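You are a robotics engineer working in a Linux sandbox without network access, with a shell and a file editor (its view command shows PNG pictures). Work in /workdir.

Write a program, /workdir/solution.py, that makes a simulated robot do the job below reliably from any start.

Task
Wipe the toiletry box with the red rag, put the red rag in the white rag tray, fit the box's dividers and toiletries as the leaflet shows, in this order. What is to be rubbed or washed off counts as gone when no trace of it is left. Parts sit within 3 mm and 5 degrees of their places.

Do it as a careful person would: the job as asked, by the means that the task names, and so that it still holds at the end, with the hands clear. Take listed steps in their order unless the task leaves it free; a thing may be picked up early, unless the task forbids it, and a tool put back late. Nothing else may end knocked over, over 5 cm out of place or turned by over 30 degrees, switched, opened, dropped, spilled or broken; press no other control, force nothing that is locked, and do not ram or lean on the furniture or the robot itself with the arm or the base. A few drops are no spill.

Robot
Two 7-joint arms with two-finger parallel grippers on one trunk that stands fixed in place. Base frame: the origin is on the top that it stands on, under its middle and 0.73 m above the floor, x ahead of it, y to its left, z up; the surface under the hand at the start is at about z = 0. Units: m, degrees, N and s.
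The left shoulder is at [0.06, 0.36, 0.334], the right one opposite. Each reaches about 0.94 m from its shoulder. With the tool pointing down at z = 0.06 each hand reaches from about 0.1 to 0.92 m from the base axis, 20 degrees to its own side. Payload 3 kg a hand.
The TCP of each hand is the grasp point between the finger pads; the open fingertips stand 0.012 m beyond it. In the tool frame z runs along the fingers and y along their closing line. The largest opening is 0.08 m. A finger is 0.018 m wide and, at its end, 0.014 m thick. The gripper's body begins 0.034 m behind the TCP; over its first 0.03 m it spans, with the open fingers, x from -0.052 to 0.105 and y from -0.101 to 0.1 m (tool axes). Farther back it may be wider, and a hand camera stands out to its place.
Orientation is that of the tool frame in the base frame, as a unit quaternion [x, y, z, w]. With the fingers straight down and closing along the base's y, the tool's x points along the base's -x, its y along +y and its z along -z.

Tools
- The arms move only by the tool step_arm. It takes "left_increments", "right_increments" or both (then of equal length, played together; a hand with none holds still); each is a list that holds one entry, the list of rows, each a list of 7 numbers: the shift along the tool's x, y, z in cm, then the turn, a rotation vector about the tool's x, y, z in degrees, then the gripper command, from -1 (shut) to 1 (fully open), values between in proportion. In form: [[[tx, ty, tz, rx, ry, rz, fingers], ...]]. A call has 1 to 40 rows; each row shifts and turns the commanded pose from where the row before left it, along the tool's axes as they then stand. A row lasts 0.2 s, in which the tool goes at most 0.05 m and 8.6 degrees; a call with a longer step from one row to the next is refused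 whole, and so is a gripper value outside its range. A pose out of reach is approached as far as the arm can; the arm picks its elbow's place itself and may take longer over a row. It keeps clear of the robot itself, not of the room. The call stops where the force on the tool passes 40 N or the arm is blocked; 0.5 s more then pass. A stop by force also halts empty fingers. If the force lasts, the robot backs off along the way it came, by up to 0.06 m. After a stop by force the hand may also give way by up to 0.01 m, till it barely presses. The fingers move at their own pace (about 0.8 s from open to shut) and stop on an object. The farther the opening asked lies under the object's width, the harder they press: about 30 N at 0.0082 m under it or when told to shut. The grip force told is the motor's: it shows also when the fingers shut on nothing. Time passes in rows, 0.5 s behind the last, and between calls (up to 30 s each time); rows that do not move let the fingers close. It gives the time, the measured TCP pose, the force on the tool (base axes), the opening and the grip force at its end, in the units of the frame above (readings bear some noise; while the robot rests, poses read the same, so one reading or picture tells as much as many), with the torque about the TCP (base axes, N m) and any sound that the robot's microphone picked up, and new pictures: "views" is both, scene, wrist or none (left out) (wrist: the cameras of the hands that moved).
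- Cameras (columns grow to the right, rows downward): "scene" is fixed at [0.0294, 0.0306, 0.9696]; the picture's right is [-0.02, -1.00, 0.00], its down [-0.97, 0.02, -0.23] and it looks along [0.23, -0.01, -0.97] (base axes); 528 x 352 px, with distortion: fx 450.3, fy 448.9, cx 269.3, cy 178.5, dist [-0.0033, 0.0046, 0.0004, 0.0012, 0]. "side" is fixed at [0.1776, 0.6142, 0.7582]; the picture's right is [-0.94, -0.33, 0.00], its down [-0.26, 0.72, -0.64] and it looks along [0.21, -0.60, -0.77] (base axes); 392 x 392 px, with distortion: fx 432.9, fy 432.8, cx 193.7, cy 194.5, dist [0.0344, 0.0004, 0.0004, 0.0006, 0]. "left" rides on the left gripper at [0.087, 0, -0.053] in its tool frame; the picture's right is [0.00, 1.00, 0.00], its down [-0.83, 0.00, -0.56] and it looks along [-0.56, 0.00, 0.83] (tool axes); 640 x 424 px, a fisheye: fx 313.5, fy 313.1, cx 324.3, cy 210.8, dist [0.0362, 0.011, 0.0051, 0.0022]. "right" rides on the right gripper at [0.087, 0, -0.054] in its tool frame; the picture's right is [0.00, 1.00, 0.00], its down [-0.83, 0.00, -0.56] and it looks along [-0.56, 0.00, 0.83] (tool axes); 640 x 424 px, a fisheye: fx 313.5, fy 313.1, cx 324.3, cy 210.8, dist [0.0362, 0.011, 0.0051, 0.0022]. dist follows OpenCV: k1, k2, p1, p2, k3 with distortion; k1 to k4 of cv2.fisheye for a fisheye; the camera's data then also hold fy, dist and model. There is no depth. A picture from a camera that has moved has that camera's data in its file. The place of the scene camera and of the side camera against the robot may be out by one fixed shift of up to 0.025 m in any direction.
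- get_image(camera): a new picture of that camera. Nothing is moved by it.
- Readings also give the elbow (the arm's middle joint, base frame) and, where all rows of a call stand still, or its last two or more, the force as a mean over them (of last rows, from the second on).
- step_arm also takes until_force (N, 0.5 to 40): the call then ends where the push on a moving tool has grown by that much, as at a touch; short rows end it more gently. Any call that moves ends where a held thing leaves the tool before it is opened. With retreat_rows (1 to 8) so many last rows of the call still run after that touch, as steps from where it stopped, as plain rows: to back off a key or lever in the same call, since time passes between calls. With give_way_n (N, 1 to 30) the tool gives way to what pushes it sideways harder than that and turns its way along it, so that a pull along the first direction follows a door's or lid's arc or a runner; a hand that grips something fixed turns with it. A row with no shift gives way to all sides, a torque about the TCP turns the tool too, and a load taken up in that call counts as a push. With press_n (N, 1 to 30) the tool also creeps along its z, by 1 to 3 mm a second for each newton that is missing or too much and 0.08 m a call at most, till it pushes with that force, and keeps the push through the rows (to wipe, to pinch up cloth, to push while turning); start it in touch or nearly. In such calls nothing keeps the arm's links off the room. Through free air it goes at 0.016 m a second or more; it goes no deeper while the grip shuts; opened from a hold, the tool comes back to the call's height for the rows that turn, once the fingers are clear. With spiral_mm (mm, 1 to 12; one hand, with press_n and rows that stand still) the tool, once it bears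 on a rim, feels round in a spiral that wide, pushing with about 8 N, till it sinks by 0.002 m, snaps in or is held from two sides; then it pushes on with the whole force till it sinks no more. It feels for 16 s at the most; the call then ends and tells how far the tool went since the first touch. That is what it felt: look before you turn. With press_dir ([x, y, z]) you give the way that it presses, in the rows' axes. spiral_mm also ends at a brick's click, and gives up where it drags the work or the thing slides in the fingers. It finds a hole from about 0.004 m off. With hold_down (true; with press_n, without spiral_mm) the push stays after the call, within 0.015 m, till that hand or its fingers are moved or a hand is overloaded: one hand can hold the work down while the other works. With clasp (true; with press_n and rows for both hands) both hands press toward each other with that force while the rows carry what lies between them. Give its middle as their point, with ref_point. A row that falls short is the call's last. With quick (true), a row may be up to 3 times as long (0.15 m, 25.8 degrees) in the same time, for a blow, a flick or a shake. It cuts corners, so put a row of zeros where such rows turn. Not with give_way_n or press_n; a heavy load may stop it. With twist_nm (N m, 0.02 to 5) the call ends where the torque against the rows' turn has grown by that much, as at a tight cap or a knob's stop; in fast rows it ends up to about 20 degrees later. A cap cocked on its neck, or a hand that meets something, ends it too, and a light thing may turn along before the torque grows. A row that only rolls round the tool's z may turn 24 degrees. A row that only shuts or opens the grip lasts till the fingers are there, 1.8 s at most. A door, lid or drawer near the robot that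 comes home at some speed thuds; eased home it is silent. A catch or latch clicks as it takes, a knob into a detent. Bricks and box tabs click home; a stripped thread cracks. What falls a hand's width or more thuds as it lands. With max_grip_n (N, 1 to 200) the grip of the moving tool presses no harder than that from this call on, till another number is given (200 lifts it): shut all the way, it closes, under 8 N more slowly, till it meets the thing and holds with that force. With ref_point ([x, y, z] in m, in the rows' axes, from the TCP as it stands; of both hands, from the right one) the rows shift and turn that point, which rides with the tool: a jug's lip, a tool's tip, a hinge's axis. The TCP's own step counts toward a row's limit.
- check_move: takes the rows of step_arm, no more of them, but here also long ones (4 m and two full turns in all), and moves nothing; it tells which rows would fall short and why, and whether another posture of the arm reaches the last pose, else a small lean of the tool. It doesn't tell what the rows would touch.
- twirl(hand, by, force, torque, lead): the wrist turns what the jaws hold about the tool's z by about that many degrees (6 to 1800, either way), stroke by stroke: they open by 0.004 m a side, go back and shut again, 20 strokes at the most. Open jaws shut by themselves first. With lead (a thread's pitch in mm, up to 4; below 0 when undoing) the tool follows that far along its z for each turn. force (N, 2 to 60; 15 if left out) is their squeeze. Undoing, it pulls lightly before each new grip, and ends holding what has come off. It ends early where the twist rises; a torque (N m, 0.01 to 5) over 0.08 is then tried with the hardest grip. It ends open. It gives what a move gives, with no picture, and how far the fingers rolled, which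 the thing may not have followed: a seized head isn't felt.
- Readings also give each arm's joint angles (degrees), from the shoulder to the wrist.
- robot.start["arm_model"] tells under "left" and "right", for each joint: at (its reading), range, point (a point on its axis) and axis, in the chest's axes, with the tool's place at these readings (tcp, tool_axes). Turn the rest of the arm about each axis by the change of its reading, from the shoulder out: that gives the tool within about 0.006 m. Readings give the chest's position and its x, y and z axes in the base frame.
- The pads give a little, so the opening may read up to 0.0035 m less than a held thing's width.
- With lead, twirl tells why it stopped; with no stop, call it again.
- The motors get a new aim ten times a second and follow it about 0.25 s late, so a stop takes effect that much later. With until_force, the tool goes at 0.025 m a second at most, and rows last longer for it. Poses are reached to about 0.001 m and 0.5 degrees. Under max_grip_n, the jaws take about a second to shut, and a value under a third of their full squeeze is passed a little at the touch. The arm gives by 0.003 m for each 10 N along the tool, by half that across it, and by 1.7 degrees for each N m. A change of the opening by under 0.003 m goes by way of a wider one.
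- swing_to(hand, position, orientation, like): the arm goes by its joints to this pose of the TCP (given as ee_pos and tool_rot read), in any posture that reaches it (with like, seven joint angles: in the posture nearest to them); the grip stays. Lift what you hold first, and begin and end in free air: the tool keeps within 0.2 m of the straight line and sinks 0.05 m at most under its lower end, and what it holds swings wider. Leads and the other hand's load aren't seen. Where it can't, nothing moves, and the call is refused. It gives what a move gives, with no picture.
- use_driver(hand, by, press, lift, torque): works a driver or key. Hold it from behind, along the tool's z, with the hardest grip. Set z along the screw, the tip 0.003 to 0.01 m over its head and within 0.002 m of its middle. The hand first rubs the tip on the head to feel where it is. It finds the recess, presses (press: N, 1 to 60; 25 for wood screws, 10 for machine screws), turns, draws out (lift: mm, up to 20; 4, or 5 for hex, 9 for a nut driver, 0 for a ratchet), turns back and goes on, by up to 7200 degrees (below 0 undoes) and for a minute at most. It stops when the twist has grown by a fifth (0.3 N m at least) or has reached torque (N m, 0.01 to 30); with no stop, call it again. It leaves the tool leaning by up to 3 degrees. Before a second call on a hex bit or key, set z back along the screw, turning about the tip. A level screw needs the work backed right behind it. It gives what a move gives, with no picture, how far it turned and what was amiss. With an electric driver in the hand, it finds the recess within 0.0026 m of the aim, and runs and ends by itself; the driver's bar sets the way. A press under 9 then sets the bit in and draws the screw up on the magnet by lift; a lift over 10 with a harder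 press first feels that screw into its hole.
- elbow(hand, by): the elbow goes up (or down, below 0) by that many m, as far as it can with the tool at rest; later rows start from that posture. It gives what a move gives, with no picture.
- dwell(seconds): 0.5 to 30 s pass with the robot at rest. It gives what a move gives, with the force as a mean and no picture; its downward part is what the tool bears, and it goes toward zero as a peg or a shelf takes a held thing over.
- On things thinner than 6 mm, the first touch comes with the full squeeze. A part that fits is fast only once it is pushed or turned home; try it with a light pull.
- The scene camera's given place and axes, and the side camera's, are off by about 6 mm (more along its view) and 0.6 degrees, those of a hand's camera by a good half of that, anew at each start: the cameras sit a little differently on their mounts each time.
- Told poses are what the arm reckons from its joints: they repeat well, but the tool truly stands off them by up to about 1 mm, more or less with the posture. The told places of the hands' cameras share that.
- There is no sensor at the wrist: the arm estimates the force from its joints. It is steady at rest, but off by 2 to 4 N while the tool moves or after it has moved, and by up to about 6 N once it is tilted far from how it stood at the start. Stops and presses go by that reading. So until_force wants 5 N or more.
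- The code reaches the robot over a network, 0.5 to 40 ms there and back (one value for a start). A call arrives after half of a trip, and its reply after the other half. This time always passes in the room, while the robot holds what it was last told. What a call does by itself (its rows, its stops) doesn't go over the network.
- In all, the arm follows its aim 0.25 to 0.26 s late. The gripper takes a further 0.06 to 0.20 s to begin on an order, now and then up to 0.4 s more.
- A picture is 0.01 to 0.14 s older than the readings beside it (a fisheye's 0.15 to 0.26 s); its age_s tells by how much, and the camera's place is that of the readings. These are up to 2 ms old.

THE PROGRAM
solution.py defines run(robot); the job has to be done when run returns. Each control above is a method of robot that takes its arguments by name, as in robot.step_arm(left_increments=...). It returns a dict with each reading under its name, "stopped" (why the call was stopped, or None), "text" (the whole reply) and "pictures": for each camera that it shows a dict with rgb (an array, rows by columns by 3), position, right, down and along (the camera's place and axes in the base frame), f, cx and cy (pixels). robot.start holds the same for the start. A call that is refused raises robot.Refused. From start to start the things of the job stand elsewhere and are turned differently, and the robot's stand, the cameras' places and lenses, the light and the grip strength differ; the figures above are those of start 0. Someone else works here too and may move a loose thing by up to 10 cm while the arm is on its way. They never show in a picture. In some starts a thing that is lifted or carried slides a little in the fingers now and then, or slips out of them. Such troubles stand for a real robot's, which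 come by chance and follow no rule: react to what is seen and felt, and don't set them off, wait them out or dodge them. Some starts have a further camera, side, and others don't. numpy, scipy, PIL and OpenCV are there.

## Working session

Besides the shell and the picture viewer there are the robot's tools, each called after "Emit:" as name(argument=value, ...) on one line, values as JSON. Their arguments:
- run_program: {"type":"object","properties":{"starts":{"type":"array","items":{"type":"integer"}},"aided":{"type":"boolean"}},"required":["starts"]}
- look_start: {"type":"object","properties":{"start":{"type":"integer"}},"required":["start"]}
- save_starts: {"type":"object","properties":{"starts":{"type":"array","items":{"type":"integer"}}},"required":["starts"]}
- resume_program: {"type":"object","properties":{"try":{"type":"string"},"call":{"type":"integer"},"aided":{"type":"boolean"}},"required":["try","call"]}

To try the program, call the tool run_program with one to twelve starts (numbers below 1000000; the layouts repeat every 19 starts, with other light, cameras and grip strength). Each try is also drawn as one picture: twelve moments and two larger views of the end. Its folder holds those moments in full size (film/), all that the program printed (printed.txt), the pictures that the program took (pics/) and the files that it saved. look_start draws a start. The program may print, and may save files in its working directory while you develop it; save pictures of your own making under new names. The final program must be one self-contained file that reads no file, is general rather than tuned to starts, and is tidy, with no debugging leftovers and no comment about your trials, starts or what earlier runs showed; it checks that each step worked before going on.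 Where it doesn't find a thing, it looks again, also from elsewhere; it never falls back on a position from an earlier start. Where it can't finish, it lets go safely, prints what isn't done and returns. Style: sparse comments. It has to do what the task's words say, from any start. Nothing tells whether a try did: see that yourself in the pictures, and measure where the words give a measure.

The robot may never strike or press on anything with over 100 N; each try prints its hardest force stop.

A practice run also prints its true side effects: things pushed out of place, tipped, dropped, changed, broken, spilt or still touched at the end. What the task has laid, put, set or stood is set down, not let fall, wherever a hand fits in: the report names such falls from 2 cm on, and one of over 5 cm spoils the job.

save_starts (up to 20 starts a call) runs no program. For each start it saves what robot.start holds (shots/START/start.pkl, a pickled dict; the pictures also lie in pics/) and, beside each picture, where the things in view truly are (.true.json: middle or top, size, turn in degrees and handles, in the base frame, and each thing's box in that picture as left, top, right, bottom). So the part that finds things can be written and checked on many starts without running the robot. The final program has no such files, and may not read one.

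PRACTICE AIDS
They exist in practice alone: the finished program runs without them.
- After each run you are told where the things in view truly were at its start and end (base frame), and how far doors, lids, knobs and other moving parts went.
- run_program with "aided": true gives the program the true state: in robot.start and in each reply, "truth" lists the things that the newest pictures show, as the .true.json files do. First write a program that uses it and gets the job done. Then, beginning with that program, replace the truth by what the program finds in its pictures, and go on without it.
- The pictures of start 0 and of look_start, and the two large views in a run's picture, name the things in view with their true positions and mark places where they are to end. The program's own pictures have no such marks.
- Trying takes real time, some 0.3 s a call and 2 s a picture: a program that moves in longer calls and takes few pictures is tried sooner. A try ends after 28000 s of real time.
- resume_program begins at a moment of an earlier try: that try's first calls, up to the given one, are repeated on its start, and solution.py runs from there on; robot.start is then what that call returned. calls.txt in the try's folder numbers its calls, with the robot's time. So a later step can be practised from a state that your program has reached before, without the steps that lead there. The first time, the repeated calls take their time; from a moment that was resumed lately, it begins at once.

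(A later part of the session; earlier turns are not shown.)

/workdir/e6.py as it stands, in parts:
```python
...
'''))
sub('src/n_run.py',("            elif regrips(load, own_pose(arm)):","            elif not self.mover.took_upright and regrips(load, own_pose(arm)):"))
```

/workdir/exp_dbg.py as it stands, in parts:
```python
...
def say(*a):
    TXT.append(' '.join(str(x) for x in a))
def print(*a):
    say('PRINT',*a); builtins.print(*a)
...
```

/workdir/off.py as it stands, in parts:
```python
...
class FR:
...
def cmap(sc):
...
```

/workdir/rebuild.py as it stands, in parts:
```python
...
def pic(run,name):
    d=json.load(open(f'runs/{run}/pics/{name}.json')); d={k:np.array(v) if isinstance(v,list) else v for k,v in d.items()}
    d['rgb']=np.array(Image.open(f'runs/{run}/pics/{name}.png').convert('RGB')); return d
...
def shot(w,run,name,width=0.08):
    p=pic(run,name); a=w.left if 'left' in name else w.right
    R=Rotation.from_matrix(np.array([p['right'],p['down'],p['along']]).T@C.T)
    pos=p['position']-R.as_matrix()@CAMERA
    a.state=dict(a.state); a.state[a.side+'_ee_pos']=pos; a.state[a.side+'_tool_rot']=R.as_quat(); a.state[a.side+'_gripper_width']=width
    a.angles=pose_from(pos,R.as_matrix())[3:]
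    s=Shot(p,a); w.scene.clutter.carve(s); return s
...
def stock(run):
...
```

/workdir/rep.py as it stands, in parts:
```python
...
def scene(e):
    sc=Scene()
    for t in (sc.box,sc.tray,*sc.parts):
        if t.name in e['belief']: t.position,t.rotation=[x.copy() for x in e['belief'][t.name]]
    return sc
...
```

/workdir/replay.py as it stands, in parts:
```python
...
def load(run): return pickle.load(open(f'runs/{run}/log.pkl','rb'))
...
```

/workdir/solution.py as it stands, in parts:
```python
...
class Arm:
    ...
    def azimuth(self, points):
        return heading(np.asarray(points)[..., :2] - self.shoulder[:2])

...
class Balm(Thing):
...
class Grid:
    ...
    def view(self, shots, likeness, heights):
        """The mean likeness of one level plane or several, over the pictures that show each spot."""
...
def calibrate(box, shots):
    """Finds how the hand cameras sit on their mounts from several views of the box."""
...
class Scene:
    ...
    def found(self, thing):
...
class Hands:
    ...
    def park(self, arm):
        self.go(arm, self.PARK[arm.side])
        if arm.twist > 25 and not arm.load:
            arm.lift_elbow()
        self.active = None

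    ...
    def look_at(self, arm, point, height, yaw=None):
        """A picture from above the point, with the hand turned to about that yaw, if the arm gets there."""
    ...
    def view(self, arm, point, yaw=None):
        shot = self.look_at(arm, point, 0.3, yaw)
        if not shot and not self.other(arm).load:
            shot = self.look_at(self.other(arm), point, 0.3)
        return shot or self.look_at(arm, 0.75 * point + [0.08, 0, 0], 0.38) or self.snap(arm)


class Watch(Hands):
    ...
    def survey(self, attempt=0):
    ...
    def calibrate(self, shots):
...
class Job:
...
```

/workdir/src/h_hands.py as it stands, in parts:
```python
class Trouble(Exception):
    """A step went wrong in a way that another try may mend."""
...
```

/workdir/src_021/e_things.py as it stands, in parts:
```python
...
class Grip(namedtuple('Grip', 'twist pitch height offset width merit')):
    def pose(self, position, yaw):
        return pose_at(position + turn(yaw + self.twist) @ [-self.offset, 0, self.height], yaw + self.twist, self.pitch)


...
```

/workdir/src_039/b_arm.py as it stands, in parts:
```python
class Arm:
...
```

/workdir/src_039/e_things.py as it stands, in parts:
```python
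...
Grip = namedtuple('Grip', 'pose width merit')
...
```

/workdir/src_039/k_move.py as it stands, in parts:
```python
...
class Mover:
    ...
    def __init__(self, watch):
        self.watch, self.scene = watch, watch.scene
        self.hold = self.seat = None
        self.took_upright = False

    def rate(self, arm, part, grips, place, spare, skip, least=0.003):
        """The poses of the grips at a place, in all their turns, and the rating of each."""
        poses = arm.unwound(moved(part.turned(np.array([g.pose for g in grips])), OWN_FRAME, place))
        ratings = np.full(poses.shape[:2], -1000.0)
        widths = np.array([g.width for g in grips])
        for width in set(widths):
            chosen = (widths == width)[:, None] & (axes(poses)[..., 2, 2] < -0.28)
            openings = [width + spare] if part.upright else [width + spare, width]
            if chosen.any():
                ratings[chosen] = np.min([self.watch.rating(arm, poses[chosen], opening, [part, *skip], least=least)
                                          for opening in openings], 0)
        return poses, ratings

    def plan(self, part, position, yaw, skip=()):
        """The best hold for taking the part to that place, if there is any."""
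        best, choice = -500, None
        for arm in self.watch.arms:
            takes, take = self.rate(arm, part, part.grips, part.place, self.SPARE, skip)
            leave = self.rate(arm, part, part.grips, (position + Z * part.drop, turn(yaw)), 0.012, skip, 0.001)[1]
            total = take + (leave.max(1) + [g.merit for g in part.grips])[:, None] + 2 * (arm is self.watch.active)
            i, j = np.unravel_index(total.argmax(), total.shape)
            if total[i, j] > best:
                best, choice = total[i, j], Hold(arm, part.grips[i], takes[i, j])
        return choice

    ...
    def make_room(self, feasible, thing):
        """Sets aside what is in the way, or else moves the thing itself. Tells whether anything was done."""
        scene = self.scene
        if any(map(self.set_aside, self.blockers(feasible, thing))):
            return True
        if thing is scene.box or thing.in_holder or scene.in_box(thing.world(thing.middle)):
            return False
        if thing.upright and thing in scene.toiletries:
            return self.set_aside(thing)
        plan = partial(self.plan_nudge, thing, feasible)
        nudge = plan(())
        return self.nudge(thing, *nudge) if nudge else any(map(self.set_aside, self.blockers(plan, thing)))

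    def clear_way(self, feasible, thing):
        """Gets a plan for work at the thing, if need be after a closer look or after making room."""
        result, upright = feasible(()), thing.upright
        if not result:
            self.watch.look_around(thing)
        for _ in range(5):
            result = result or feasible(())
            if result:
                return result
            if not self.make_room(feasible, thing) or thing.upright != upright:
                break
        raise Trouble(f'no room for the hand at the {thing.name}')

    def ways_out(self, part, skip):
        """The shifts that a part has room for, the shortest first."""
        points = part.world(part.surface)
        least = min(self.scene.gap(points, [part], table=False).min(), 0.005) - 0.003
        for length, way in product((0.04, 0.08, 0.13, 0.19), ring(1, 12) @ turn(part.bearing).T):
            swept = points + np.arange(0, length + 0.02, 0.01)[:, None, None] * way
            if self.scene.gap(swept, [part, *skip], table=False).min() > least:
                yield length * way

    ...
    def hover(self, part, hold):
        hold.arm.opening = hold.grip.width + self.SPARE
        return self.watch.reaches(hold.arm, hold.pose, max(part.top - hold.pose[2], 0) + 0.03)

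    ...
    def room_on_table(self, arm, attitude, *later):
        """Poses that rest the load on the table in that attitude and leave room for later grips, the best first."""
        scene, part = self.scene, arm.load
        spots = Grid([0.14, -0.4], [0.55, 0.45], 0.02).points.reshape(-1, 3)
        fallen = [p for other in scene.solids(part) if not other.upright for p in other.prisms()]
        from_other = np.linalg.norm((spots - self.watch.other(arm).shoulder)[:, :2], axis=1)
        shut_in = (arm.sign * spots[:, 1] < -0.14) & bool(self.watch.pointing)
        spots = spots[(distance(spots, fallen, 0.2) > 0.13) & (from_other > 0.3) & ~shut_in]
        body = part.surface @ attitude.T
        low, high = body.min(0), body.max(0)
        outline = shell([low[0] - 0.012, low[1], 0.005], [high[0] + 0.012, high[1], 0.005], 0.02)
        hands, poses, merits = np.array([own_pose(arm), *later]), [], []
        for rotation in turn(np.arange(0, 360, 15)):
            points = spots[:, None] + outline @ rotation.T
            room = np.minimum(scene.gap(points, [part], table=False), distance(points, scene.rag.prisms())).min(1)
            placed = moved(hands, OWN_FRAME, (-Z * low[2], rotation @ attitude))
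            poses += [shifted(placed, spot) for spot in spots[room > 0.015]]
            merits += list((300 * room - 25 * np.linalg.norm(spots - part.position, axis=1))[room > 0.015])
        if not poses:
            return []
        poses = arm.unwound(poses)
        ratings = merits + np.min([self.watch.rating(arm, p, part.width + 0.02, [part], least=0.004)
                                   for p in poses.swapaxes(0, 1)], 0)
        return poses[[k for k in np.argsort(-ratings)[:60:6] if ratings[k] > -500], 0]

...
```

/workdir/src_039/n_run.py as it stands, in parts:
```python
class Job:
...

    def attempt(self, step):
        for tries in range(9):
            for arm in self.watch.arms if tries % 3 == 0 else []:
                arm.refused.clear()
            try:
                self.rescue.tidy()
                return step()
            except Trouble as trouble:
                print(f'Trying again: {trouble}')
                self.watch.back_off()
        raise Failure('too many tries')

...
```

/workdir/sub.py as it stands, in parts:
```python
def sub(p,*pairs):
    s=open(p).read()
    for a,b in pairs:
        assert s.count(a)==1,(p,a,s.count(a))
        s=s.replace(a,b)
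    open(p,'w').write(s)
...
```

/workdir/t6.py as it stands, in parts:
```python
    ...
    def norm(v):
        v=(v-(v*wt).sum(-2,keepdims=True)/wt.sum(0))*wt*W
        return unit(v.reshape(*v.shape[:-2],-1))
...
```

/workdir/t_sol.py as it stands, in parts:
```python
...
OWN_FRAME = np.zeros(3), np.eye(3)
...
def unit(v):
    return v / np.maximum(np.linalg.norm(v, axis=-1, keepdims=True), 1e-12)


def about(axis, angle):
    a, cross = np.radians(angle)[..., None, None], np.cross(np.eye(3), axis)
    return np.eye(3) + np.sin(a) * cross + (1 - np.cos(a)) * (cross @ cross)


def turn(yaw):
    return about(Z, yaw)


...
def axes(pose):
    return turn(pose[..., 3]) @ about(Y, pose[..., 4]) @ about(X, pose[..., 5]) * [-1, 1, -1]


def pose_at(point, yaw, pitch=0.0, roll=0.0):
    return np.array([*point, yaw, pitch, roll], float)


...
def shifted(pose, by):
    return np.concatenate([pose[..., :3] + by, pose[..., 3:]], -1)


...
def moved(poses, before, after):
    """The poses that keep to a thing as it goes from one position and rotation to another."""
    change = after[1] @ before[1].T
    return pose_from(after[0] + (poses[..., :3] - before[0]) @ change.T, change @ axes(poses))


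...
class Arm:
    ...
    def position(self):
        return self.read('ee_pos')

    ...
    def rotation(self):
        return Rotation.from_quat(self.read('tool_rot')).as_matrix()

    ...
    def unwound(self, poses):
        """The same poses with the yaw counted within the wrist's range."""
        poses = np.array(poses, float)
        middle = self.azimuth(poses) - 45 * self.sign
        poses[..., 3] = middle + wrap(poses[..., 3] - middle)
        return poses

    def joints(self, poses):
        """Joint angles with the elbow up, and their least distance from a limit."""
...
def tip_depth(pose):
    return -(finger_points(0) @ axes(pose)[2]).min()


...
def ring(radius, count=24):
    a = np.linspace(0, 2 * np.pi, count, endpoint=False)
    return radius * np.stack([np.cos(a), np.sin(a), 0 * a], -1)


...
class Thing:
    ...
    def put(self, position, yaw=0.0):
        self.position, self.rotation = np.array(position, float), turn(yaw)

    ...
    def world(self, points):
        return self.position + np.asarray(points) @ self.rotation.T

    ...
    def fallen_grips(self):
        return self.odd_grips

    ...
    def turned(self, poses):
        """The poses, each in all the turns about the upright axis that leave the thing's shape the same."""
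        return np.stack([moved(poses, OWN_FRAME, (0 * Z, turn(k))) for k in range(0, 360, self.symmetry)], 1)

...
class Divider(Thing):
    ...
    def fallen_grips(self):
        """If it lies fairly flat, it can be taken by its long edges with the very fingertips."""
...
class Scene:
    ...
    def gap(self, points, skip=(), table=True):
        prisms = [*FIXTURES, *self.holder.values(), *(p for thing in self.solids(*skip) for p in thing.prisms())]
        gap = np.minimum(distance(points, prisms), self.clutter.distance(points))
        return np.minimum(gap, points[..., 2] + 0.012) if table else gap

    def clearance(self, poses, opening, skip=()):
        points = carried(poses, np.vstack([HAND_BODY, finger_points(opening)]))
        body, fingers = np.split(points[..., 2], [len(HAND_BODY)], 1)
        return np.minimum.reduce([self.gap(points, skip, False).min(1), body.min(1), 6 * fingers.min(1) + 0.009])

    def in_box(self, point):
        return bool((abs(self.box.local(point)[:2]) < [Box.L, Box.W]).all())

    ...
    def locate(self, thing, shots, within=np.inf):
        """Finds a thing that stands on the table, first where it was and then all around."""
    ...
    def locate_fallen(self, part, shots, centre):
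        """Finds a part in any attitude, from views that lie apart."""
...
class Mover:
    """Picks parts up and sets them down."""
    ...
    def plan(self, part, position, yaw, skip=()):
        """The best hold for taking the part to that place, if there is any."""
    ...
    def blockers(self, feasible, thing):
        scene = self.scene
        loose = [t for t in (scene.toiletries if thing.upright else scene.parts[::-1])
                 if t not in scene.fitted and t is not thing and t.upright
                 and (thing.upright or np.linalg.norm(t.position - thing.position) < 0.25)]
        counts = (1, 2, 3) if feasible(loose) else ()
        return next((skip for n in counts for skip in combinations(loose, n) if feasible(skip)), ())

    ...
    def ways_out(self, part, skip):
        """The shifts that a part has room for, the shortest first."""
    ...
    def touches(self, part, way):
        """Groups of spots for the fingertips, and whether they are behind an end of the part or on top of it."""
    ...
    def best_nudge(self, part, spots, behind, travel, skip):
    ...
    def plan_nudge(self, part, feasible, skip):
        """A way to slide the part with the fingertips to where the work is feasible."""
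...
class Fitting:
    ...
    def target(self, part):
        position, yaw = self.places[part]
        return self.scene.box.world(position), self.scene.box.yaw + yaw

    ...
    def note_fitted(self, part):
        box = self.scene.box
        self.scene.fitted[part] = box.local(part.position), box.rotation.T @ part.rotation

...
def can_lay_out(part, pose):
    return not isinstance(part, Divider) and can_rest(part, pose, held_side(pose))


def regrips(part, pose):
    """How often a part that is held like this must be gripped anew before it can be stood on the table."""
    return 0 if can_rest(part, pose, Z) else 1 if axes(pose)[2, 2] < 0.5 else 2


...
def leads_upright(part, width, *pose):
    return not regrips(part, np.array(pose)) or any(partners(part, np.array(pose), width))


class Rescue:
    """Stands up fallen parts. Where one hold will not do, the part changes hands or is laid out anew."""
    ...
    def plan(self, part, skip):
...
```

```bash
cd /workdir && awk '/^class Divider/,/def pattern/' src/e_things.py; grep -n "holds = \|PITCHES\|drop" src/e_things.py; awk '/def fallen_grips/,/^$/' src/e_things.py | tail -22; awk '1;/def take_over/{exit}' src/m_rescue.py; cat > t72.py <<'EOF'
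from rebuild import *
run='040_start144'
w,N=stock(run); sc=w.scene; m=Mover(w); f=Fitting(w,m); S_={}
for n in N[7:]:
    S_[n]=s=shot(w,run,n,0.04 if '100'<n<'222' else 0.08)
    if n>'222' and n<'345': print(n,(s.tcp*1e3).round(),s.pose[3:].round())
    if n>'345': break
Image.fromarray(np.vstack([np.hstack([pic(run,n)['rgb'] for n in r]) for r in (['305_right','323_left'],['326_left','335_left'])])).save('v/a.png')
EOF
python t72.py | tail -24
```

```text
class Divider(Thing):
    HEIGHT, HALF = 0.044, 0.003
    in_holder, foot = True, 0.008
    yaws = range(0, 180, 3)
    least_score = 0.3
    symmetry = 180
    width, height = 2 * HALF, HEIGHT
    PITCHES, PITCH_COST, SAG = Thing.PITCHES[:7], 0.3, 0.07
    lookalikes = [np.eye(3), about(X, 180)]
    holds = [(0, height, offset, 0.006, merit - 400 * abs(offset))
             for height, merit in ((0.029, 0), (0.033, -4), (0.038, -14), (0.042, -25))
             for offset in (0, 0.014, -0.014, 0.03, -0.03)]

    def __init__(self, name, length):
        super().__init__(name)
        self.reach, self.is_short = length / 2, length < 0.17
        self.tries = self.slides = 0
        self.drop = 0.0 if self.is_short else 0.01
        self.blocks = [([-self.reach, -self.HALF, 0], [self.reach, self.HALF, self.HEIGHT])]
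        self.notches = [(0, 0.033)] if self.is_short else [(-Box.SLOT_X, 0.011), (Box.SLOT_X, 0.011)]

    @property
    def stations(self):
        return np.linspace(-1, 1, 9) * (self.reach - 0.011)

    @property
    def spine(self):
        return line(self.middle - X * self.reach, self.middle + X * self.reach, 5)

    @cached_property
    def pieces(self):
        x, z = np.linspace(-self.reach, self.reach, 4), np.linspace(0, self.HEIGHT, 5)
        return [list(product(x[i:i + 2], (-self.HALF, self.HALF), z[j:j + 2])) for i, j in np.ndindex(3, 4)]

    @cached_property
    def odd_grips(self):
        grips = [Grip(pose_at([x, 0, height], 0, pitch), self.width, -150 * abs(x) - 0.05 * abs(wrap(pitch, 180)))
                 for x, height, pitch in product(self.stations, (0.015, 0.029), (0, 25, -25, 45, 135, 180, 205))]
        grips += [Grip(pose_at([x, side * 0.004, self.HEIGHT / 2], 0, 0, -90 * side), self.HEIGHT, 0)
                  for x, side in product(self.stations, (-1, 1))]
        return self.with_room(grips)

    def lie_flat(self):
        middle = self.world(self.middle) * [1, 1, 0] + Z * self.HALF
        self.rotation = turn(self.yaw) @ about(X, np.copysign(90, self.rotation[2, 1]))
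        self.position = middle - self.rotation @ self.middle

    def fallen_grips(self):
        """If it lies fairly flat, it can be taken by its long edges with the very fingertips."""
        grips = []
        for x in self.stations if abs(self.rotation[2, 1]) > 0.8 else []:
            section = self.world([[x, y, z] for y in (-self.HALF, self.HALF) for z in (0, self.HEIGHT)])
            lowest = section[:, 2].min() * (section[:, 2].min() > 0.004)
            for twist, pitch, under in product((0, 180), (0, 20, -20), (0.005, -0.0015 * (lowest > 0))):
                pose = pose_at(section.mean(0), self.yaw + twist, pitch)
                pose[2] = max(lowest - under, 0.0005) + tip_depth(pose)
                grips.append(Grip(moved(pose, self.place, OWN_FRAME), self.HEIGHT, 400 * under - 0.3 * abs(pitch)))
        return self.odd_grips + self.with_room(grips)

    def colours(self):
        def face(half_x, half_z, pitch):
            return np.insert(frame_of(self.reach + half_x, half_z, pitch), 1, 0, 1) + self.middle

        return [[(name, face(-0.006, 0.015, 0.018), 1), (name, face(0.007, 0.03, 0.02), -0.7),
                 (name, face(0.012, 0.01, 1), -0.3)] for name in ('veneer', 'shaded veneer')]

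    def outline(self, eye):
        if abs(self.rotation[2, 2]) < 0.96:
            return block_outline(eye, *self.blocks[0], 'any')
        r, h, z = self.reach, self.HALF, self.HEIGHT * (self.rotation[2, 2] > 0)
        return [e for s in (-1, 1) for e in (edge([0.002 - r, s * h, z], [r - 0.002, s * h, z], -s * Y, 32),
                                             edge([s * r, -h / 2, z], [s * r, h / 2, z], -s * X, 6))]

    def marks(self, eye):
        side, marks = np.sign(eye[1]), []
        for x, z in self.notches:
            end = np.sign(z - self.HEIGHT / 2)
            face = line([x, side * self.HALF, z - 0.008], [x, side * self.HALF, z + 0.008], 8)
            mouth = line([x, -0.002, z + 0.011 * end], [x, 0.002, z + 0.011 * end], 8)
            marks += [(np.vstack([notch + 0.008 * X, notch - 0.008 * X]), notch, 'grey', normal)
                      for notch, normal in ((face, side * Y), (mouth, end * Z))]
        return marks

    def pattern(self):
73:    PITCHES, PITCH_COST = (0, 10, -10, 20, -20, 32, 44, 58, 72), 0.08
77:    foot = drop = 0.0
157:                 for twist, height, offset, width, merit in self.holds for pitch in self.PITCHES]
240:    PITCHES, PITCH_COST, SAG = Thing.PITCHES[:7], 0.3, 0.07
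242:    holds = [(0, height, offset, 0.006, merit - 400 * abs(offset))
250:        self.drop = 0.0 if self.is_short else 0.01
345:    holds = [(0, 0.0605, 0, 0.046, 0), (0, 0.064, 0, 0.046, -1.5)]
376:    holds = [(0, 0.078, 0, 0.038, 0), (0, 0.081, 0, 0.038, -1.5), (0, 0.104, 0, 0.022, -12)]
402:    holds = [(0, 0.088, -0.0055, 0.035, 0), (0, 0.1055, 0, 0.035, -5),
405:    PITCHES = (*Thing.PITCHES, -15)
    def fallen_grips(self):
        return self.odd_grips

    def fallen_grips(self):
        """If it lies fairly flat, it can be taken by its long edges with the very fingertips."""
        grips = []
        for x in self.stations if abs(self.rotation[2, 1]) > 0.8 else []:
            section = self.world([[x, y, z] for y in (-self.HALF, self.HALF) for z in (0, self.HEIGHT)])
            lowest = section[:, 2].min() * (section[:, 2].min() > 0.004)
            for twist, pitch, under in product((0, 180), (0, 20, -20), (0.005, -0.0015 * (lowest > 0))):
                pose = pose_at(section.mean(0), self.yaw + twist, pitch)
                pose[2] = max(lowest - under, 0.0005) + tip_depth(pose)
                grips.append(Grip(moved(pose, self.place, OWN_FRAME), self.HEIGHT, 400 * under - 0.3 * abs(pitch)))
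        return self.odd_grips + self.with_room(grips)



def can_rest(part, pose, up):
    """Whether a part that is held like this can be put on the table with that side of it up."""
    body, fingers = ((carried(pose, p) @ up).min() - (part.surface @ up).min() for p in (HAND_BODY, finger_points(0)))
    return axes(pose)[:, 2] @ up < -0.6 and body > 0.005 and fingers > -0.0005


def held_side(pose):
    return unit(axes(pose)[:, 2] * [-1, -1, 0])


def can_lay_out(part, pose):
    return not isinstance(part, Divider) and can_rest(part, pose, held_side(pose))


def regrips(part, pose):
    """How often a part that is held like this must be gripped anew before it can be stood on the table."""
    return 0 if can_rest(part, pose, Z) else 1 if axes(pose)[2, 2] < 0.5 else 2


def partners(part, pose, width):
    """The grips by which the other hand can take over with gain, the best first."""
    for grip in sorted([*part.grips, *part.odd_grips], key=lambda g: 100 * regrips(part, g.pose) - g.merit):
        if regrips(part, grip.pose) >= regrips(part, pose):
            break
        for other in part.turned(grip.pose[None])[0]:
            wide, other_wide = width + 0.02, grip.width + 0.02
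            if (abs(axes(pose)[:, 2] @ axes(other)[:, 2] + 0.1) < 0.55
                    and hand_gap(pose, wide, other, other_wide) > 0.018
                    and hand_gap(other, other_wide, pose, wide) > 0.018):
                yield grip._replace(pose=other)


@lru_cache(maxsize=None)
def leads_upright(part, width, *pose):
    return not regrips(part, np.array(pose)) or any(partners(part, np.array(pose), width))


class Rescue:
    """Stands up fallen parts. Where one hold will not do, the part changes hands or is laid out anew."""

    def __init__(self, watch, mover):
        self.watch, self.mover, self.scene = watch, mover, watch.scene

    def plan(self, part, skip):
        grips, choices = part.fallen_grips(), []
        merits = np.array([g.merit - 14 * regrips(part, g.pose) for g in grips])
        for arm in self.watch.arms:
            poses, ratings = self.mover.rate(arm, part, grips, part.place, Mover.SPARE, skip, 0.001)
            ratings += merits[:, None] - 12 * abs(axes(poses)[..., 2, 1]) * part.is_round
            choices += [(row.max(), Hold(arm, grip, turns[row.argmax()]))
                        for grip, turns, row in zip(grips, poses, ratings) if row.max() > -500]
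        holds = [hold for _, hold in sorted(choices, key=lambda choice: -choice[0])]
        return (next((hold for hold in holds if leads_upright(part, hold.grip.width, *hold.grip.pose)), None)
                or next((hold for hold in holds if can_lay_out(part, hold.grip.pose)), None))

    def meetings(self, giver, grip):
        """Poses of the giver from which the other hand can take that grip, each hand leaning to its own side."""
        part, taker = giver.load, self.watch.other(giver)
        both = np.array([giver.pose, moved(grip.pose, OWN_FRAME, part.place)])
        backs = -axes(both)[:, :, 2]
        up, side = unit(backs[0] + backs[1]), unit(backs[0] - backs[1]) * giver.sign
        before = both[:, :3].mean(0), np.stack([np.cross(side, up), side, up], 1)
        pairs = np.array([moved(both, before, (np.array(point), turn(yaw) @ about(Y, lean)))
                          for point in product((0.32, 0.39, 0.46), (-0.04, 0.04, 0.12), (0.26, 0.31))
                          for yaw in (0, -25, 25) for lean in (0, -20, 20)])
        ratings = 0
        for arm, poses, width in ((giver, pairs[:, 0], giver.width), (taker, pairs[:, 1], grip.width)):
            ratings += np.minimum(*(self.watch.rating(arm, arm.unwound(p), width, [part], 0, 0.03)
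                                    for p in (poses, backed(poses, 0.1))))
        return [pairs[k, 0] for k in np.argsort(-ratings)[:12:4] if ratings[k] > 0]

    def take_over(self, giver, grip):
   long divider [ 278.1 -226.6    8.3] yaw 170.6 True True
   balm pot [ 447.1 -221.     0.8] yaw 0.0 True False
   lotion bottle [ 111.2 -234.6    1. ] yaw 0.0 True False
   toner bottle [ 357.7 -316.    -0.8] yaw 44.5 True False
224_right [ 470. -220.  218.] [ 0. 22.  0.]
227_right [ 448. -221.   98.] [ 0. 10. -0.]
241_right [ 371. -153.  206.] [34. 34.  0.]
244_right [ 484. -137.  207.] [49. 34. -0.]
247_right [424. -44. 207.] [34. 34. -0.]
250_right [ 413. -285.  205.] [12. 34. -0.]
253_right [ 500. -290.  207.] [72. 33.  0.]
256_right [ 483. -208.  218.] [12. 22. -0.]
262_left [ 405. -306.  206.] [-142.   34.   -0.]
267_right [ 445. -236.  205.] [82. 34.  0.]
273_left [ 403. -307.  208.] [-143.   33.    0.]
305_right [484.  43. 206.] [-60.  34.  -0.]
308_right [462.  79.  99.] [-45.  -0.   0.]
323_left [395.  81. 206.] [-40.  34.  -0.]
326_left [436. -33. 207.] [-40.  34.  -0.]
329_left [497.  48. 206.] [-70.  34.  -0.]
332_left [570. 127. 236.] [-144.   34.    0.]
335_left [441. 118. 236.] [-145.   34.   -0.]
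338_left [361. 127. 236.] [-145.   34.    0.]
341_left [570. 127. 236.] [-145.   34.    0.]
```

View /workdir/v/a.png

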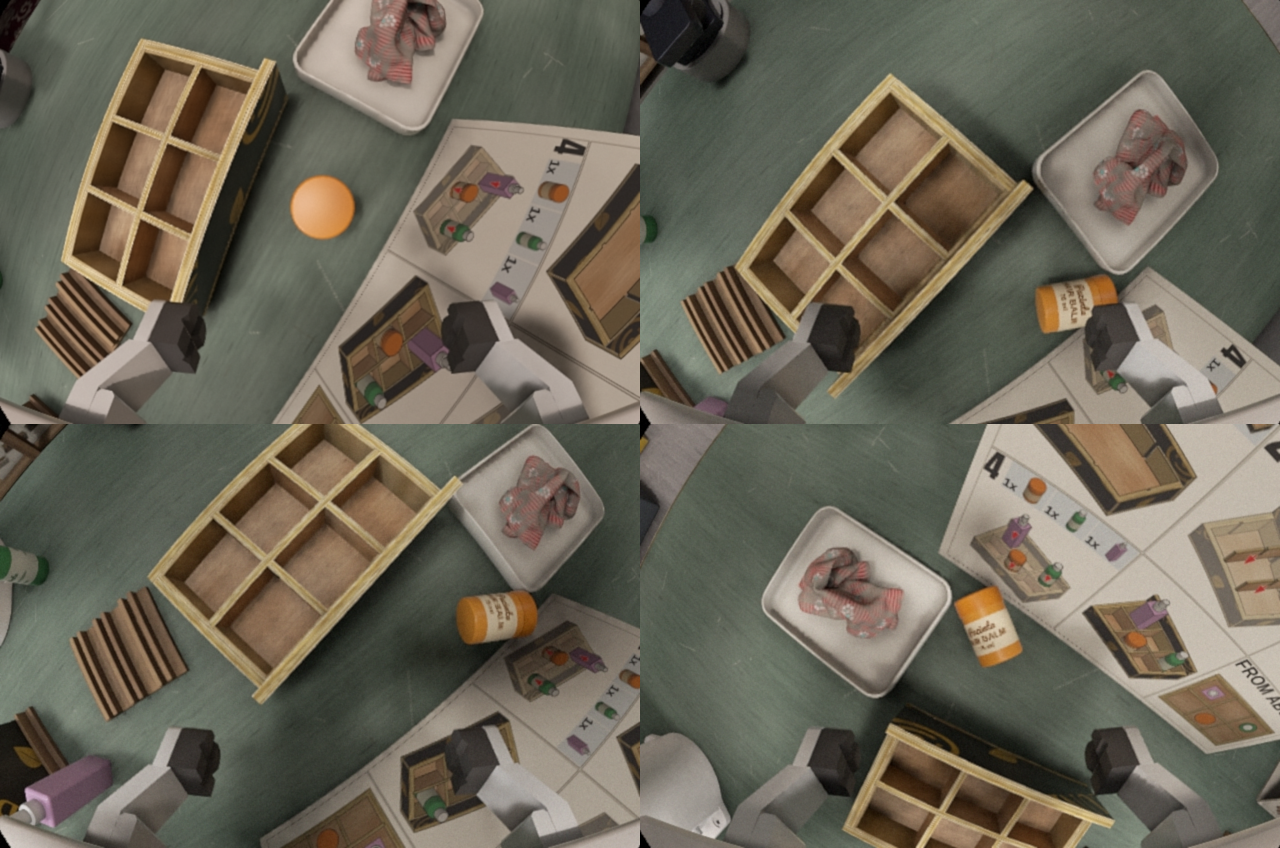

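```bash
cd /workdir && cat > t73.py <<'EOF'
from rebuild import *
run='040_start144'
w,N=stock(run); sc=w.scene; m=Mover(w); f=Fitting(w,m); S_={}
for n in N[7:]:
    S_[n]=s=shot(w,run,n,0.04 if '100'<n<'222' else 0.08)
    if n>'345': break
sh=[S_[k] for k in ('323_left','326_left','329_left')]
print(sc.locate(sc.box,sh,.15))
for p in (*sc.shorts,sc.long):
    p.in_holder=False; p.put(*f.target(p)); f.note_fitted(p)
b=sc.toiletries[0]; b.put([.47,.08,0]); print(sc.locate_fallen(b,sh,b.position),b.world(b.middle),b.bearing,b.rotation[:,2])
class P(pickle.Pickler):
    def persistent_id(s,o): return 'r' if isinstance(o,FR) else None
P(open('v/w144.pkl','wb')).dump(w)
EOF
python t73.py | tail -2; cat > t74.py <<'EOF'
from rebuild import *
class U(pickle.Unpickler):
    def persistent_load(s,o): return FR(0)
def get(n='v/w144.pkl'):
    w=U(open(n,'rb')).load(); m=Mover(w); return w,w.scene,m,Fitting(w,m),Rescue(w,m)
if __name__=='__main__':
    w,sc,m,f,r=get(); b=sc.toiletries[0]
    Image.fromarray(cmap(sc)[...,::-1]).resize((870,492)).save('v/a.png')
    t=time.time(); print('plan',r.plan(b,()),time.time()-t)
    G=b.fallen_grips()
    poses=moved(b.turned(np.array([g.pose for g in G])),OWN_FRAME,b.place).reshape(-1,6); poses=poses[axes(poses)[:,2,2]<-.28]
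    c=sc.clearance(poses,b.width+.018,[b]); k=np.argsort(-c)[:4]; print('best clearance',(c[k]*1e3).round(1),poses[k].round(3))
    pts=b.world(b.surface); print('own gap',sc.gap(pts,[b],table=False).min())
    for s in m.ways_out(b,()):
        ns=[m.best_nudge(b,sp,be,s,()) for sp,be in m.touches(b,unit(s))]
        p0=b.position; b.position=p0+s; ok=bool(r.plan(b,())); b.position=p0
        print(s.round(3),[bool(n) for n in ns],ok)
    spot=b.world(b.middle)+Z*.023
    poses=np.array([pose_at(spot,b.bearing+t,*l) for t in range(0,360,15) for l in ((0,0),(14,0),(-14,0),(28,0),(-28,0),(0,12),(0,-12))]); poses=np.array([shifted(p,Z*tip_depth(p)) for p in poses])
    c=sc.clearance(poses,.014,[b]); k=np.argsort(-c)[:6]; print('touch clearance',(c[k]*1e3).round(1),(poses[k,3:]-[b.bearing,0,0]).round())
EOF
python t74.py
```

```text
True
True [0.493 0.131 0.023] 57.77981713809046 [ 0.533  0.846 -0.027]
plan None 0.612417459487915
best clearance [-4.  -4.7 -5.  -5. ] [[   0.488    0.121    0.024 -112.088   39.421   15.237]
 [   0.483    0.114    0.024 -112.088   39.421   15.237]
 [   0.488    0.121    0.024   61.969  -18.033  -12.328]
 [   0.488    0.121    0.024 -118.031   18.033   12.328]]
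own gap 0.0023878286305537193
[-0.04   0.002  0.   ] [False] False
[-0.035 -0.019  0.   ] [False] False
[-0.021 -0.034  0.   ] [True] False
[-0.002 -0.04   0.   ] [False] False
[-0.043 -0.068  0.   ] [True] False
[-0.003 -0.08   0.   ] [False] False
[-0.005 -0.13   0.   ] [False] False
[-0.007 -0.19   0.   ] [False] False
touch clearance [31.1 31.  27.3 26.9 25.8 25.8] [[120.  28.   0.]
 [135.  28.   0.]
 [150.  28.   0.]
 [300.   0.   0.]
 [300.   0.  12.]
 [315.   0. -12.]]
```

View /workdir/v/a.png

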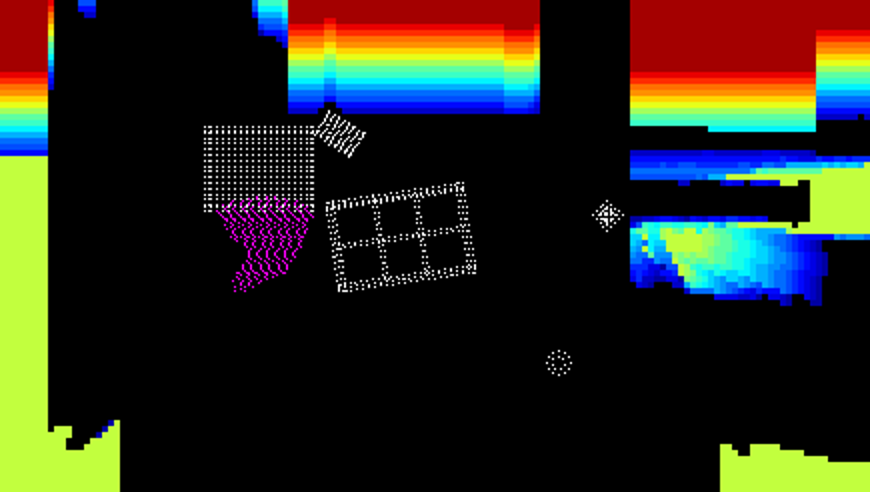

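```bash
cd /workdir && grep -n "opening" src/b_arm.py; grep -n "clear_way" src/*.py; sed -n 341,347p src/e_things.py; cat sub.py; ls exp_*.py; cat > t75.py <<'EOF'
# how many fallen poses have no way out
from t74 import *
import sys
def scenes():
    w,sc,m,f,r=get(); yield w,sc,m,f,r
def sample(sc,p,rng):
    while True:
        mid=np.array([rng.uniform(.14,.53),rng.uniform(-.33,.2),p.width/2]); R=turn(rng.uniform(0,360))@about(Y,90.)
        p.position,p.rotation=mid-R@p.middle,R
        if sc.gap(p.world(p.surface),[p],table=False).min()>.001 and not sc.in_box(mid): return mid
if __name__=='__main__':
    w,sc,m,f,r=get(); rng=np.random.default_rng(int(sys.argv[1])); homes=[t.place for t in sc.toiletries]; homes[0]=(np.array([.447,-.221,0]),np.eye(3)); out=[]
    t0=time.time()
    for k in range(300):
        if time.time()-t0>100: break
        i=k%3; p=sc.toiletries[i]
        for j,t in enumerate(sc.toiletries):
            if j<i: t.put(*f.target(t)); f.note_fitted(t)
            else: sc.fitted.pop(t,None); t.position,t.rotation=homes[j]
        mid=sample(sc,p,rng); feas=partial(r.plan,p)
        res='grip' if feas(()) else 'aside' if m.blockers(feas,p) else 'nudge' if m.plan_nudge(p,feas,()) else 'NONE'
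        out.append(res)
        if res=='NONE': print(i,mid.round(3).tolist(),round(p.bearing),flush=True)
    print({x:out.count(x) for x in set(out)})
EOF
(OMP_NUM_THREADS=1 python t75.py 1 > v/m1.txt & sleep 2; OMP_NUM_THREADS=1 python t75.py 2 > v/m2.txt; wait); cat v/m1.txt v/m2.txt
```

```text
10:        self.opening, self.load, self.refused = 0.08, None, []
94:            rows.append([*(100 * rot.T @ (pose[:3] - p)), *twist, self.opening / 0.04 - 1])
114:        return self.play([[0, 0, 0, 0, 0, 0, self.opening / 0.04 - 1]] * count, **options)
133:    def set_fingers(self, opening):
134:        self.opening = float(np.clip(opening, 0, 0.08))
src/j_wipe.py:62:        self.mover.clear_way(lambda skip: max(rating(arm, skip) for arm in self.watch.arms) > -500, self.scene.box)
src/k_move.py:75:    def clear_way(self, feasible, thing):
src/k_move.py:192:            hold, before = self.clear_way(plan, part), part.place
src/l_fit.py:163:                hold = mover.clear_way(lambda skip: mover.plan(part, *self.target(part), skip), part)

class Balm(Thing):
    is_round, width, height = True, 0.046, 0.068
    blocks = [column(0.023, 0, 0.068)]
    holds = [(0, 0.0605, 0, 0.046, 0), (0, 0.064, 0, 0.046, -1.5)]
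    lookalikes = [np.eye(3), about(X, 180)]

def sub(p,*pairs):
    s=open(p).read()
    for a,b in pairs:
        assert s.count(a)==1,(p,a,s.count(a))
        s=s.replace(a,b)
    open(p,'w').write(s)
def between(p,a,b,new):
    s=open(p).read(); i=s.index(a); j=s.index(b,i) if b else len(s); open(p,'w').write(s[:i]+new+s[j:])
exp_a.py
exp_a2.py
exp_a3.py
exp_b.py
exp_c.py
exp_collect.py
exp_dbg.py
exp_div.py
exp_e.py
exp_f.py
exp_g.py
exp_h.py
exp_hook.py
exp_post.py
exp_state.py
2 [0.455, 0.087, 0.018] -30
{'aside': 3, 'grip': 29, 'NONE': 1, 'nudge': 4}
1 [0.461, -0.04, 0.019] -75
{'NONE': 1, 'grip': 14, 'nudge': 6}
```

```bash
cd /workdir && cat > e70.py <<'EOF'
from sub import *
sub('src/e_things.py',("""    holds = [(0, 0.0605, 0, 0.046, 0), (0, 0.064, 0, 0.046, -1.5)]
    lookalikes = [np.eye(3), about(X, 180)]
""","""    holds = [(0, 0.0605, 0, 0.046, 0), (0, 0.064, 0, 0.046, -1.5)]
    lookalikes = [np.eye(3), about(X, 180)]

    def fallen_grips(self):
        \"\"\"It is short enough to be taken by its ends too.\"\"\"
        return self.odd_grips + [Grip(pose_at(self.middle, 0, 0, roll), self.height, -30) for roll in (-90, 90)]
"""))
sub('src/k_move.py',
("""        self.took_upright = False

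    def rate(self, arm, part, grips, place, spare, skip, least=0.003):
""","""        self.took_upright = False
        # So much of the usual clearance is waived for taking a part that had no room otherwise.
        self.waived = 0.0

    def rate(self, arm, part, grips, place, spare, skip, least):
"""),
("""            openings = [width + spare] if part.upright else [width + spare, width]
""","""            openings = [min(width + spare, Arm.WIDEST), *([] if part.upright else [width])]
"""),
("part.grips, part.place, self.SPARE, skip)","part.grips, part.place, self.SPARE, skip, 0.003 - self.waived)"),
("""        nudge = plan(())
        return self.nudge(thing, *nudge) if nudge else any(map(self.set_aside, self.blockers(plan, thing)))
""","""        nudge = plan(())
        if not nudge and any(map(self.set_aside, self.blockers(plan, thing))):
            return True
        # Out of a corner it can take two nudges.
        nudge = nudge or self.plan_nudge(thing, plan, ())
        return bool(nudge) and self.nudge(thing, *nudge)
"""),
("""        raise Trouble(f'no room for the hand at the {thing.name}')""","""        self.waived = min(self.waived + 0.001, 0.003)
        raise Trouble(f'no room for the hand at the {thing.name}')"""),
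("(0.04, 0.08, 0.13, 0.19), ring","(0.04, 0.08, 0.13, 0.19, 0.26), ring"),
("hold.arm.opening = hold.grip.width + self.SPARE","hold.arm.opening = min(hold.grip.width + self.SPARE, Arm.WIDEST)"),
)
sub('src/m_rescue.py',("Mover.SPARE, skip, 0.001)","Mover.SPARE, skip,\n                                             0.001 - self.mover.waived / 2)"))
sub('src/n_run.py',("""    def attempt(self, step):
""","""    def attempt(self, step):
        self.mover.waived = 0.0
"""))
EOF
PYTHONPATH=. python e70.py; sed -n 1,14p src/b_arm.py; grep -n "0\.08\b" src/b_arm.py src/h_hands.py src/j_wipe.py src/m_rescue.py; cat exp_g.py | head -60
```

```text
class Arm:
    def __init__(self, robot, side):
        self.robot, self.side, self.state = robot, side, robot.start
        self.model = {k: np.array(v, float) for k, v in robot.start['arm_model'][side].items()}
        self.chest = np.array(robot.start['chest position'])
        self.shoulder = self.model['point'][0] + self.chest
        self.sign = 1 if side == 'left' else -1
        self.opening, self.load, self.refused = 0.08, None, []
        self.mount = np.zeros(6)
        self.table_tint, self.table_colour = None, np.array([90.0, 100, 92])
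        self.angles = np.zeros(3)
        self.resync()
src/b_arm.py:10:        self.opening, self.load, self.refused = 0.08, None, []
src/b_arm.py:134:        self.opening = float(np.clip(opening, 0, 0.08))
src/h_hands.py:178:        arm.opening = arm.opening if arm.load else 0.08
src/h_hands.py:187:        ratings = self.rating(arm, poses, 0.08, [arm.load], rise=0)
src/h_hands.py:199:        return shot or self.look_at(arm, 0.75 * point + [0.08, 0, 0], 0.38) or self.snap(arm)
_init=Job.__init__
def init(self,robot):
    _init(self,robot); self.steps=[self.steps[0],self.steps[6],self.steps[8]]
Job.__init__=init
```

```bash
cd /workdir && cat > e71.py <<'EOF'
from sub import *
sub('src/b_arm.py',("""class Arm:
""","""class Arm:
    WIDEST = 0.08

"""),("self.refused = 0.08, None","self.refused = self.WIDEST, None"),("np.clip(opening, 0, 0.08)","np.clip(opening, 0, self.WIDEST)"))
sub('src/h_hands.py',("if arm.load else 0.08\n","if arm.load else Arm.WIDEST\n"),("poses, 0.08, [arm.load]","poses, Arm.WIDEST, [arm.load]"))
sub('src/k_move.py',
("""        body = part.surface @ attitude.T
""","""        # Should it fall there, it is only to be had where the palm fits in at any turn.
        around = scene.gap(spots[:, None] + ring(0.1, 16) + Z * 0.06, [part], table=False).min(1)
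        costs = 25 * np.linalg.norm(spots - part.position, axis=1) + 5 * (around < 0.01)
        body = part.surface @ attitude.T
"""),
("list((300 * room - 25 * np.linalg.norm(spots - part.position, axis=1))[room > 0.015])","list((300 * room - costs)[room > 0.015])"))
EOF
PYTHONPATH=. python e71.py; sed -i "s/rng.uniform(.14,.53),rng.uniform(-.33,.2)/rng.uniform(.41,.53),rng.uniform(-.13,.18)/; s/else 'NONE'/else 'two' if m.plan_nudge(p,partial(m.plan_nudge,p,feas),()) else 'NONE'/; s/if res=='NONE': print(i,/if res in ('NONE','two'): print(res,round(time.time()-t1),i,/; s/mid=sample(sc,p,rng);/t1=time.time(); mid=sample(sc,p,rng);/; s/>100: break/>150: break/" t75.py; python t74.py | head -14 | cut -c1-250; (OMP_NUM_THREADS=1 python t75.py 1 > v/m1.txt & sleep 2; OMP_NUM_THREADS=1 python t75.py 2 > v/m2.txt; wait); cat v/m1.txt v/m2.txt
```

```text
plan None 0.6678686141967773
best clearance [ 1.4 -1.3 -3.3 -4. ] [[   0.493    0.131    0.023  148.553   26.708    1.721]
 [   0.493    0.131    0.023  -31.447  -26.708   -1.721]
 [   0.493    0.131    0.023  -31.901  -11.714   -1.57 ]
 [   0.488    0.121    0.024 -112.088   39.421   15.237]]
own gap 0.0023878286305537193
[-0.04   0.002  0.   ] [False] False
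[-0.035 -0.019  0.   ] [False] False
[-0.021 -0.034  0.   ] [True] False
[-0.002 -0.04   0.   ] [False] False
[-0.043 -0.068  0.   ] [True] False
[-0.003 -0.08   0.   ] [False] False
[-0.005 -0.13   0.   ] [False] False
[-0.007 -0.19   0.   ] [False] False
NONE 16 2 [0.481, -0.049, 0.018] -58
two 27 2 [0.436, 0.068, 0.018] -70
two 14 1 [0.451, 0.039, 0.019] 71
NONE 8 2 [0.454, 0.009, 0.018] 132
NONE 2 2 [0.453, 0.069, 0.018] 137
two 11 1 [0.462, 0.082, 0.019] 56
two 5 1 [0.49, 0.085, 0.019] 59
NONE 22 1 [0.443, 0.049, 0.019] -70
{'NONE': 4, 'grip': 13, 'two': 4, 'nudge': 8}
NONE 7 1 [0.421, 0.056, 0.019] -98
NONE 7 2 [0.472, 0.054, 0.018] -50
NONE 25 1 [0.456, 0.008, 0.019] -70
two 8 2 [0.477, 0.091, 0.018] 69
NONE 1 2 [0.466, 0.052, 0.018] -134
two 8 1 [0.439, 0.015, 0.019] 128
two 12 2 [0.454, 0.073, 0.018] 78
{'nudge': 13, 'grip': 13, 'NONE': 4, 'two': 3}
```

```bash
cd /workdir && cat > t76.py <<'EOF'
from t74 import *
w,sc,m,f,r=get(); b=sc.toiletries[0]; G=b.fallen_grips()[-2:]; p0=b.position.copy(); ax=turn(b.bearing)@X
print('regrips',[regrips(b,g.pose) for g in G],'lay',[can_lay_out(b,g.pose) for g in G],'leads',[leads_upright(b,g.width,*g.pose) for g in G])
for d in (0,.01,.02,.03,.04,.06,.08):
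    b.position=p0-d*ax
    poses=moved(b.turned(np.array([g.pose for g in G])),OWN_FRAME,b.place).reshape(-1,6); poses=poses[axes(poses)[:,2,2]<-.28]
    c=np.minimum(sc.clearance(poses,.08,[b]),sc.clearance(poses,.068,[b])); k=np.argsort(-c)[:3]
    print(d,(c[k]*1e3).round(1),poses[k,3:5].round().tolist(),[a.joints(a.unwound(poses[k]))[1].round() for a in w.arms],bool(r.plan(b,())))
b.position=p0; feas=partial(r.plan,b)
t=time.time(); n=m.plan_nudge(b,partial(m.plan_nudge,b,feas),()); print('two',n and n[1:],time.time()-t)
EOF
python t76.py
```

```text
regrips [1, 1] lay [np.True_, np.True_] leads [False, False]
0 [-3.9 -3.9 -4.2] [[-31.0, -27.0], [149.0, 27.0], [150.0, 57.0]] [array([-30., -30., -76.]), array([-9., 20., 20.])] False
0.01 [-3.1 -3.2 -4.3] [[149.0, 42.0], [-32.0, -12.0], [150.0, 57.0]] [array([-55.,  -2., -77.]), array([20., 10., 20.])] False
0.02 [-0.9 -3.5 -3.9] [[-32.0, -12.0], [148.0, 12.0], [149.0, 42.0]] [array([ -2., -23., -55.]), array([ 9., 20., 20.])] False
0.03 [-0.9 -2.5 -3.3] [[148.0, 12.0], [-32.0, -12.0], [149.0, 27.0]] [array([-21.,  -3., -31.]), array([20.,  9., 20.])] False
0.04 [-2.  -4.1 -4.4] [[-32.0, 3.0], [149.0, 27.0], [-32.0, -12.0]] [array([ 18., -31.,  -3.]), array([20., 20.,  8.])] False
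0.06 [-1.7 -2.6 -2.9] [[-32.0, 3.0], [148.0, 12.0], [-33.0, 18.0]] [array([ 18., -90.,  20.]), array([20., 20., 20.])] False
0.08 [-3.1 -3.6 -4. ] [[148.0, 12.0], [-33.0, 18.0], [-32.0, -12.0]] [array([-6., 20., -6.]), array([20., 20.,  6.])] False
two (array([  0.485,   0.117,   0.059, -32.22 ,   0.   ,   0.   ]), array([-0.021, -0.034,  0.   ]), False) 6.6464760303497314
```

```bash
cd /workdir && ls -d runs/*resum* runs/*_from* 2>/dev/null | head -3; ls runs | awk -F_ '{print $2}' | sed 's/[0-9]//g' | sort | uniq -c; grep -l "arm_model" exp_*.py; sed -n 255,290p runs/040_start144/calls.txt | tr '\n' ';'; tail -3 runs/040_start144/calls.txt; python - <<'EOF'
import pickle,numpy as np
s=pickle.load(open('shots/0/start.pkl','rb'))
print({k:type(v).__name__ for k,v in s.items()})
EOF
ls shots | tr '\n' ' '
```

```text
    219 start
255 528.5 s step_arm;256 532.1 s step_arm;257 532.8 s step_arm;258 533.5 s step_arm;259 534.2 s step_arm;260 535.7 s step_arm;261 536.8 s step_arm;262 537.8 s step_arm;263 538.5 s check_move;264 542.4 s step_arm;265 542.4 s get_image;266 543.1 s check_move;267 545.5 s step_arm;268 545.5 s get_image;269 547.0 s step_arm;270 548.7 s step_arm;271 549.4 s step_arm;272 550.1 s step_arm;273 551.5 s step_arm;274 552.8 s step_arm;275 553.0 s check_move;276 555.0 s step_arm;277 555.1 s check_move;278 559.6 s step_arm;279 562.2 s swing_to;280 562.2 s check_move;281 565.8 s step_arm;282 565.8 s get_image;283 566.1 s check_move;284 568.0 s step_arm;285 568.0 s get_image;286 568.2 s check_move;287 570.4 s step_arm;288 570.4 s get_image;289 576.6 s check_move;290 579.9 s step_arm;351 665.6 s get_image
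352 672.0 s check_move
353 677.8 s step_arm
{'stopped': 'NoneType', 'text': 'str', 'clock': 'float', 'left_ee_pos': 'list', 'left_tool_rot': 'list', 'left_force': 'list', 'left_moment': 'list', 'left_gripper_width': 'float', 'left_finger_force': 'float', 'left_joint angles': 'list', 'left_elbow': 'list', 'right_ee_pos': 'list', 'right_tool_rot': 'list', 'right_force': 'list', 'right_moment': 'list', 'right_gripper_width': 'float', 'right_finger_force': 'float', 'right_joint angles': 'list', 'right_elbow': 'list', 'chest position': 'list', 'chest axes': 'list', 'pictures': 'dict', 'arm_model': 'dict'}
0 1 10 11 12 13 14 15 16 17 18 2 200 201 202 203 204 205 206 207 208 209 210 211 212 213 214 215 216 217 218 219 3 4 5 6 7 8 9 
```

Emit:
save_starts(starts=[144])

```text
shots/144: start.pkl, pics/000_scene.true.json, pics/000_right.true.json, pics/000_left.true.json, pics/000_side.true.json
```

```bash
cd /workdir && python - <<'EOF'
import pickle,numpy as np
s=pickle.load(open('shots/144/start.pkl','rb'))
M={k:{a:np.array(b).tolist() for a,b in v.items()} if isinstance(v,dict) else v for k,v in s['arm_model'].items()}
open('exp_res.py','w').write('''
MODEL=%r; CHEST=%r
class Wrap:
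    def __init__(s,r):
        s._r=r; s.start=dict(r.start); s.start.setdefault('arm_model',MODEL); s.start.setdefault('chest position',CHEST)
    def __getattr__(s,k): return getattr(s._r,k)
_init=Job.__init__
def init(self,robot):
    _init(self,Wrap(robot)); w,sc=self.watch,self.scene
    def ready():
        w.active=w.left; w.park(w.left)
        shots=w.survey(0); sc.box.put([.321,.03,0],-82.); box=sc.box
        for arm in w.arms:
            for side in (-1,1): shots.append(w.look_at(arm,box.position,.27,arm.azimuth(box.position)+65*side*arm.sign) or w.view(arm,box.position))
        say('calib',calibrate(box,shots)); sc.found(box)
        for p in (*sc.shorts,sc.long):
            p.in_holder=False; p.put(*self.fitting.target(p)); self.fitting.note_fitted(p)
        for t in (sc.tray,sc.rag,*sc.toiletries[1:]): sc.locate(t,shots)
        b=sc.toiletries[0]; b.put([.47,.1,0]); w.dropped=b
    self.steps=[('ready',ready),('nothing',lambda:None)]
Job.__init__=init
ENDS=[True]
_fg=Balm.fallen_grips
Balm.fallen_grips=lambda s:_fg(s)[-2:] if ENDS[0] else _fg(s)
_lo=Rescue.lay_out
def lo(s,a):
    _lo(s,a); ENDS[0]=False
Rescue.lay_out=lo
'''%(M,list(s['chest position'])))
EOF
cat src/*.py exp_dbg.py exp_res.py > solution.py && python -c "import solution"
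```

```text
(no output)
```

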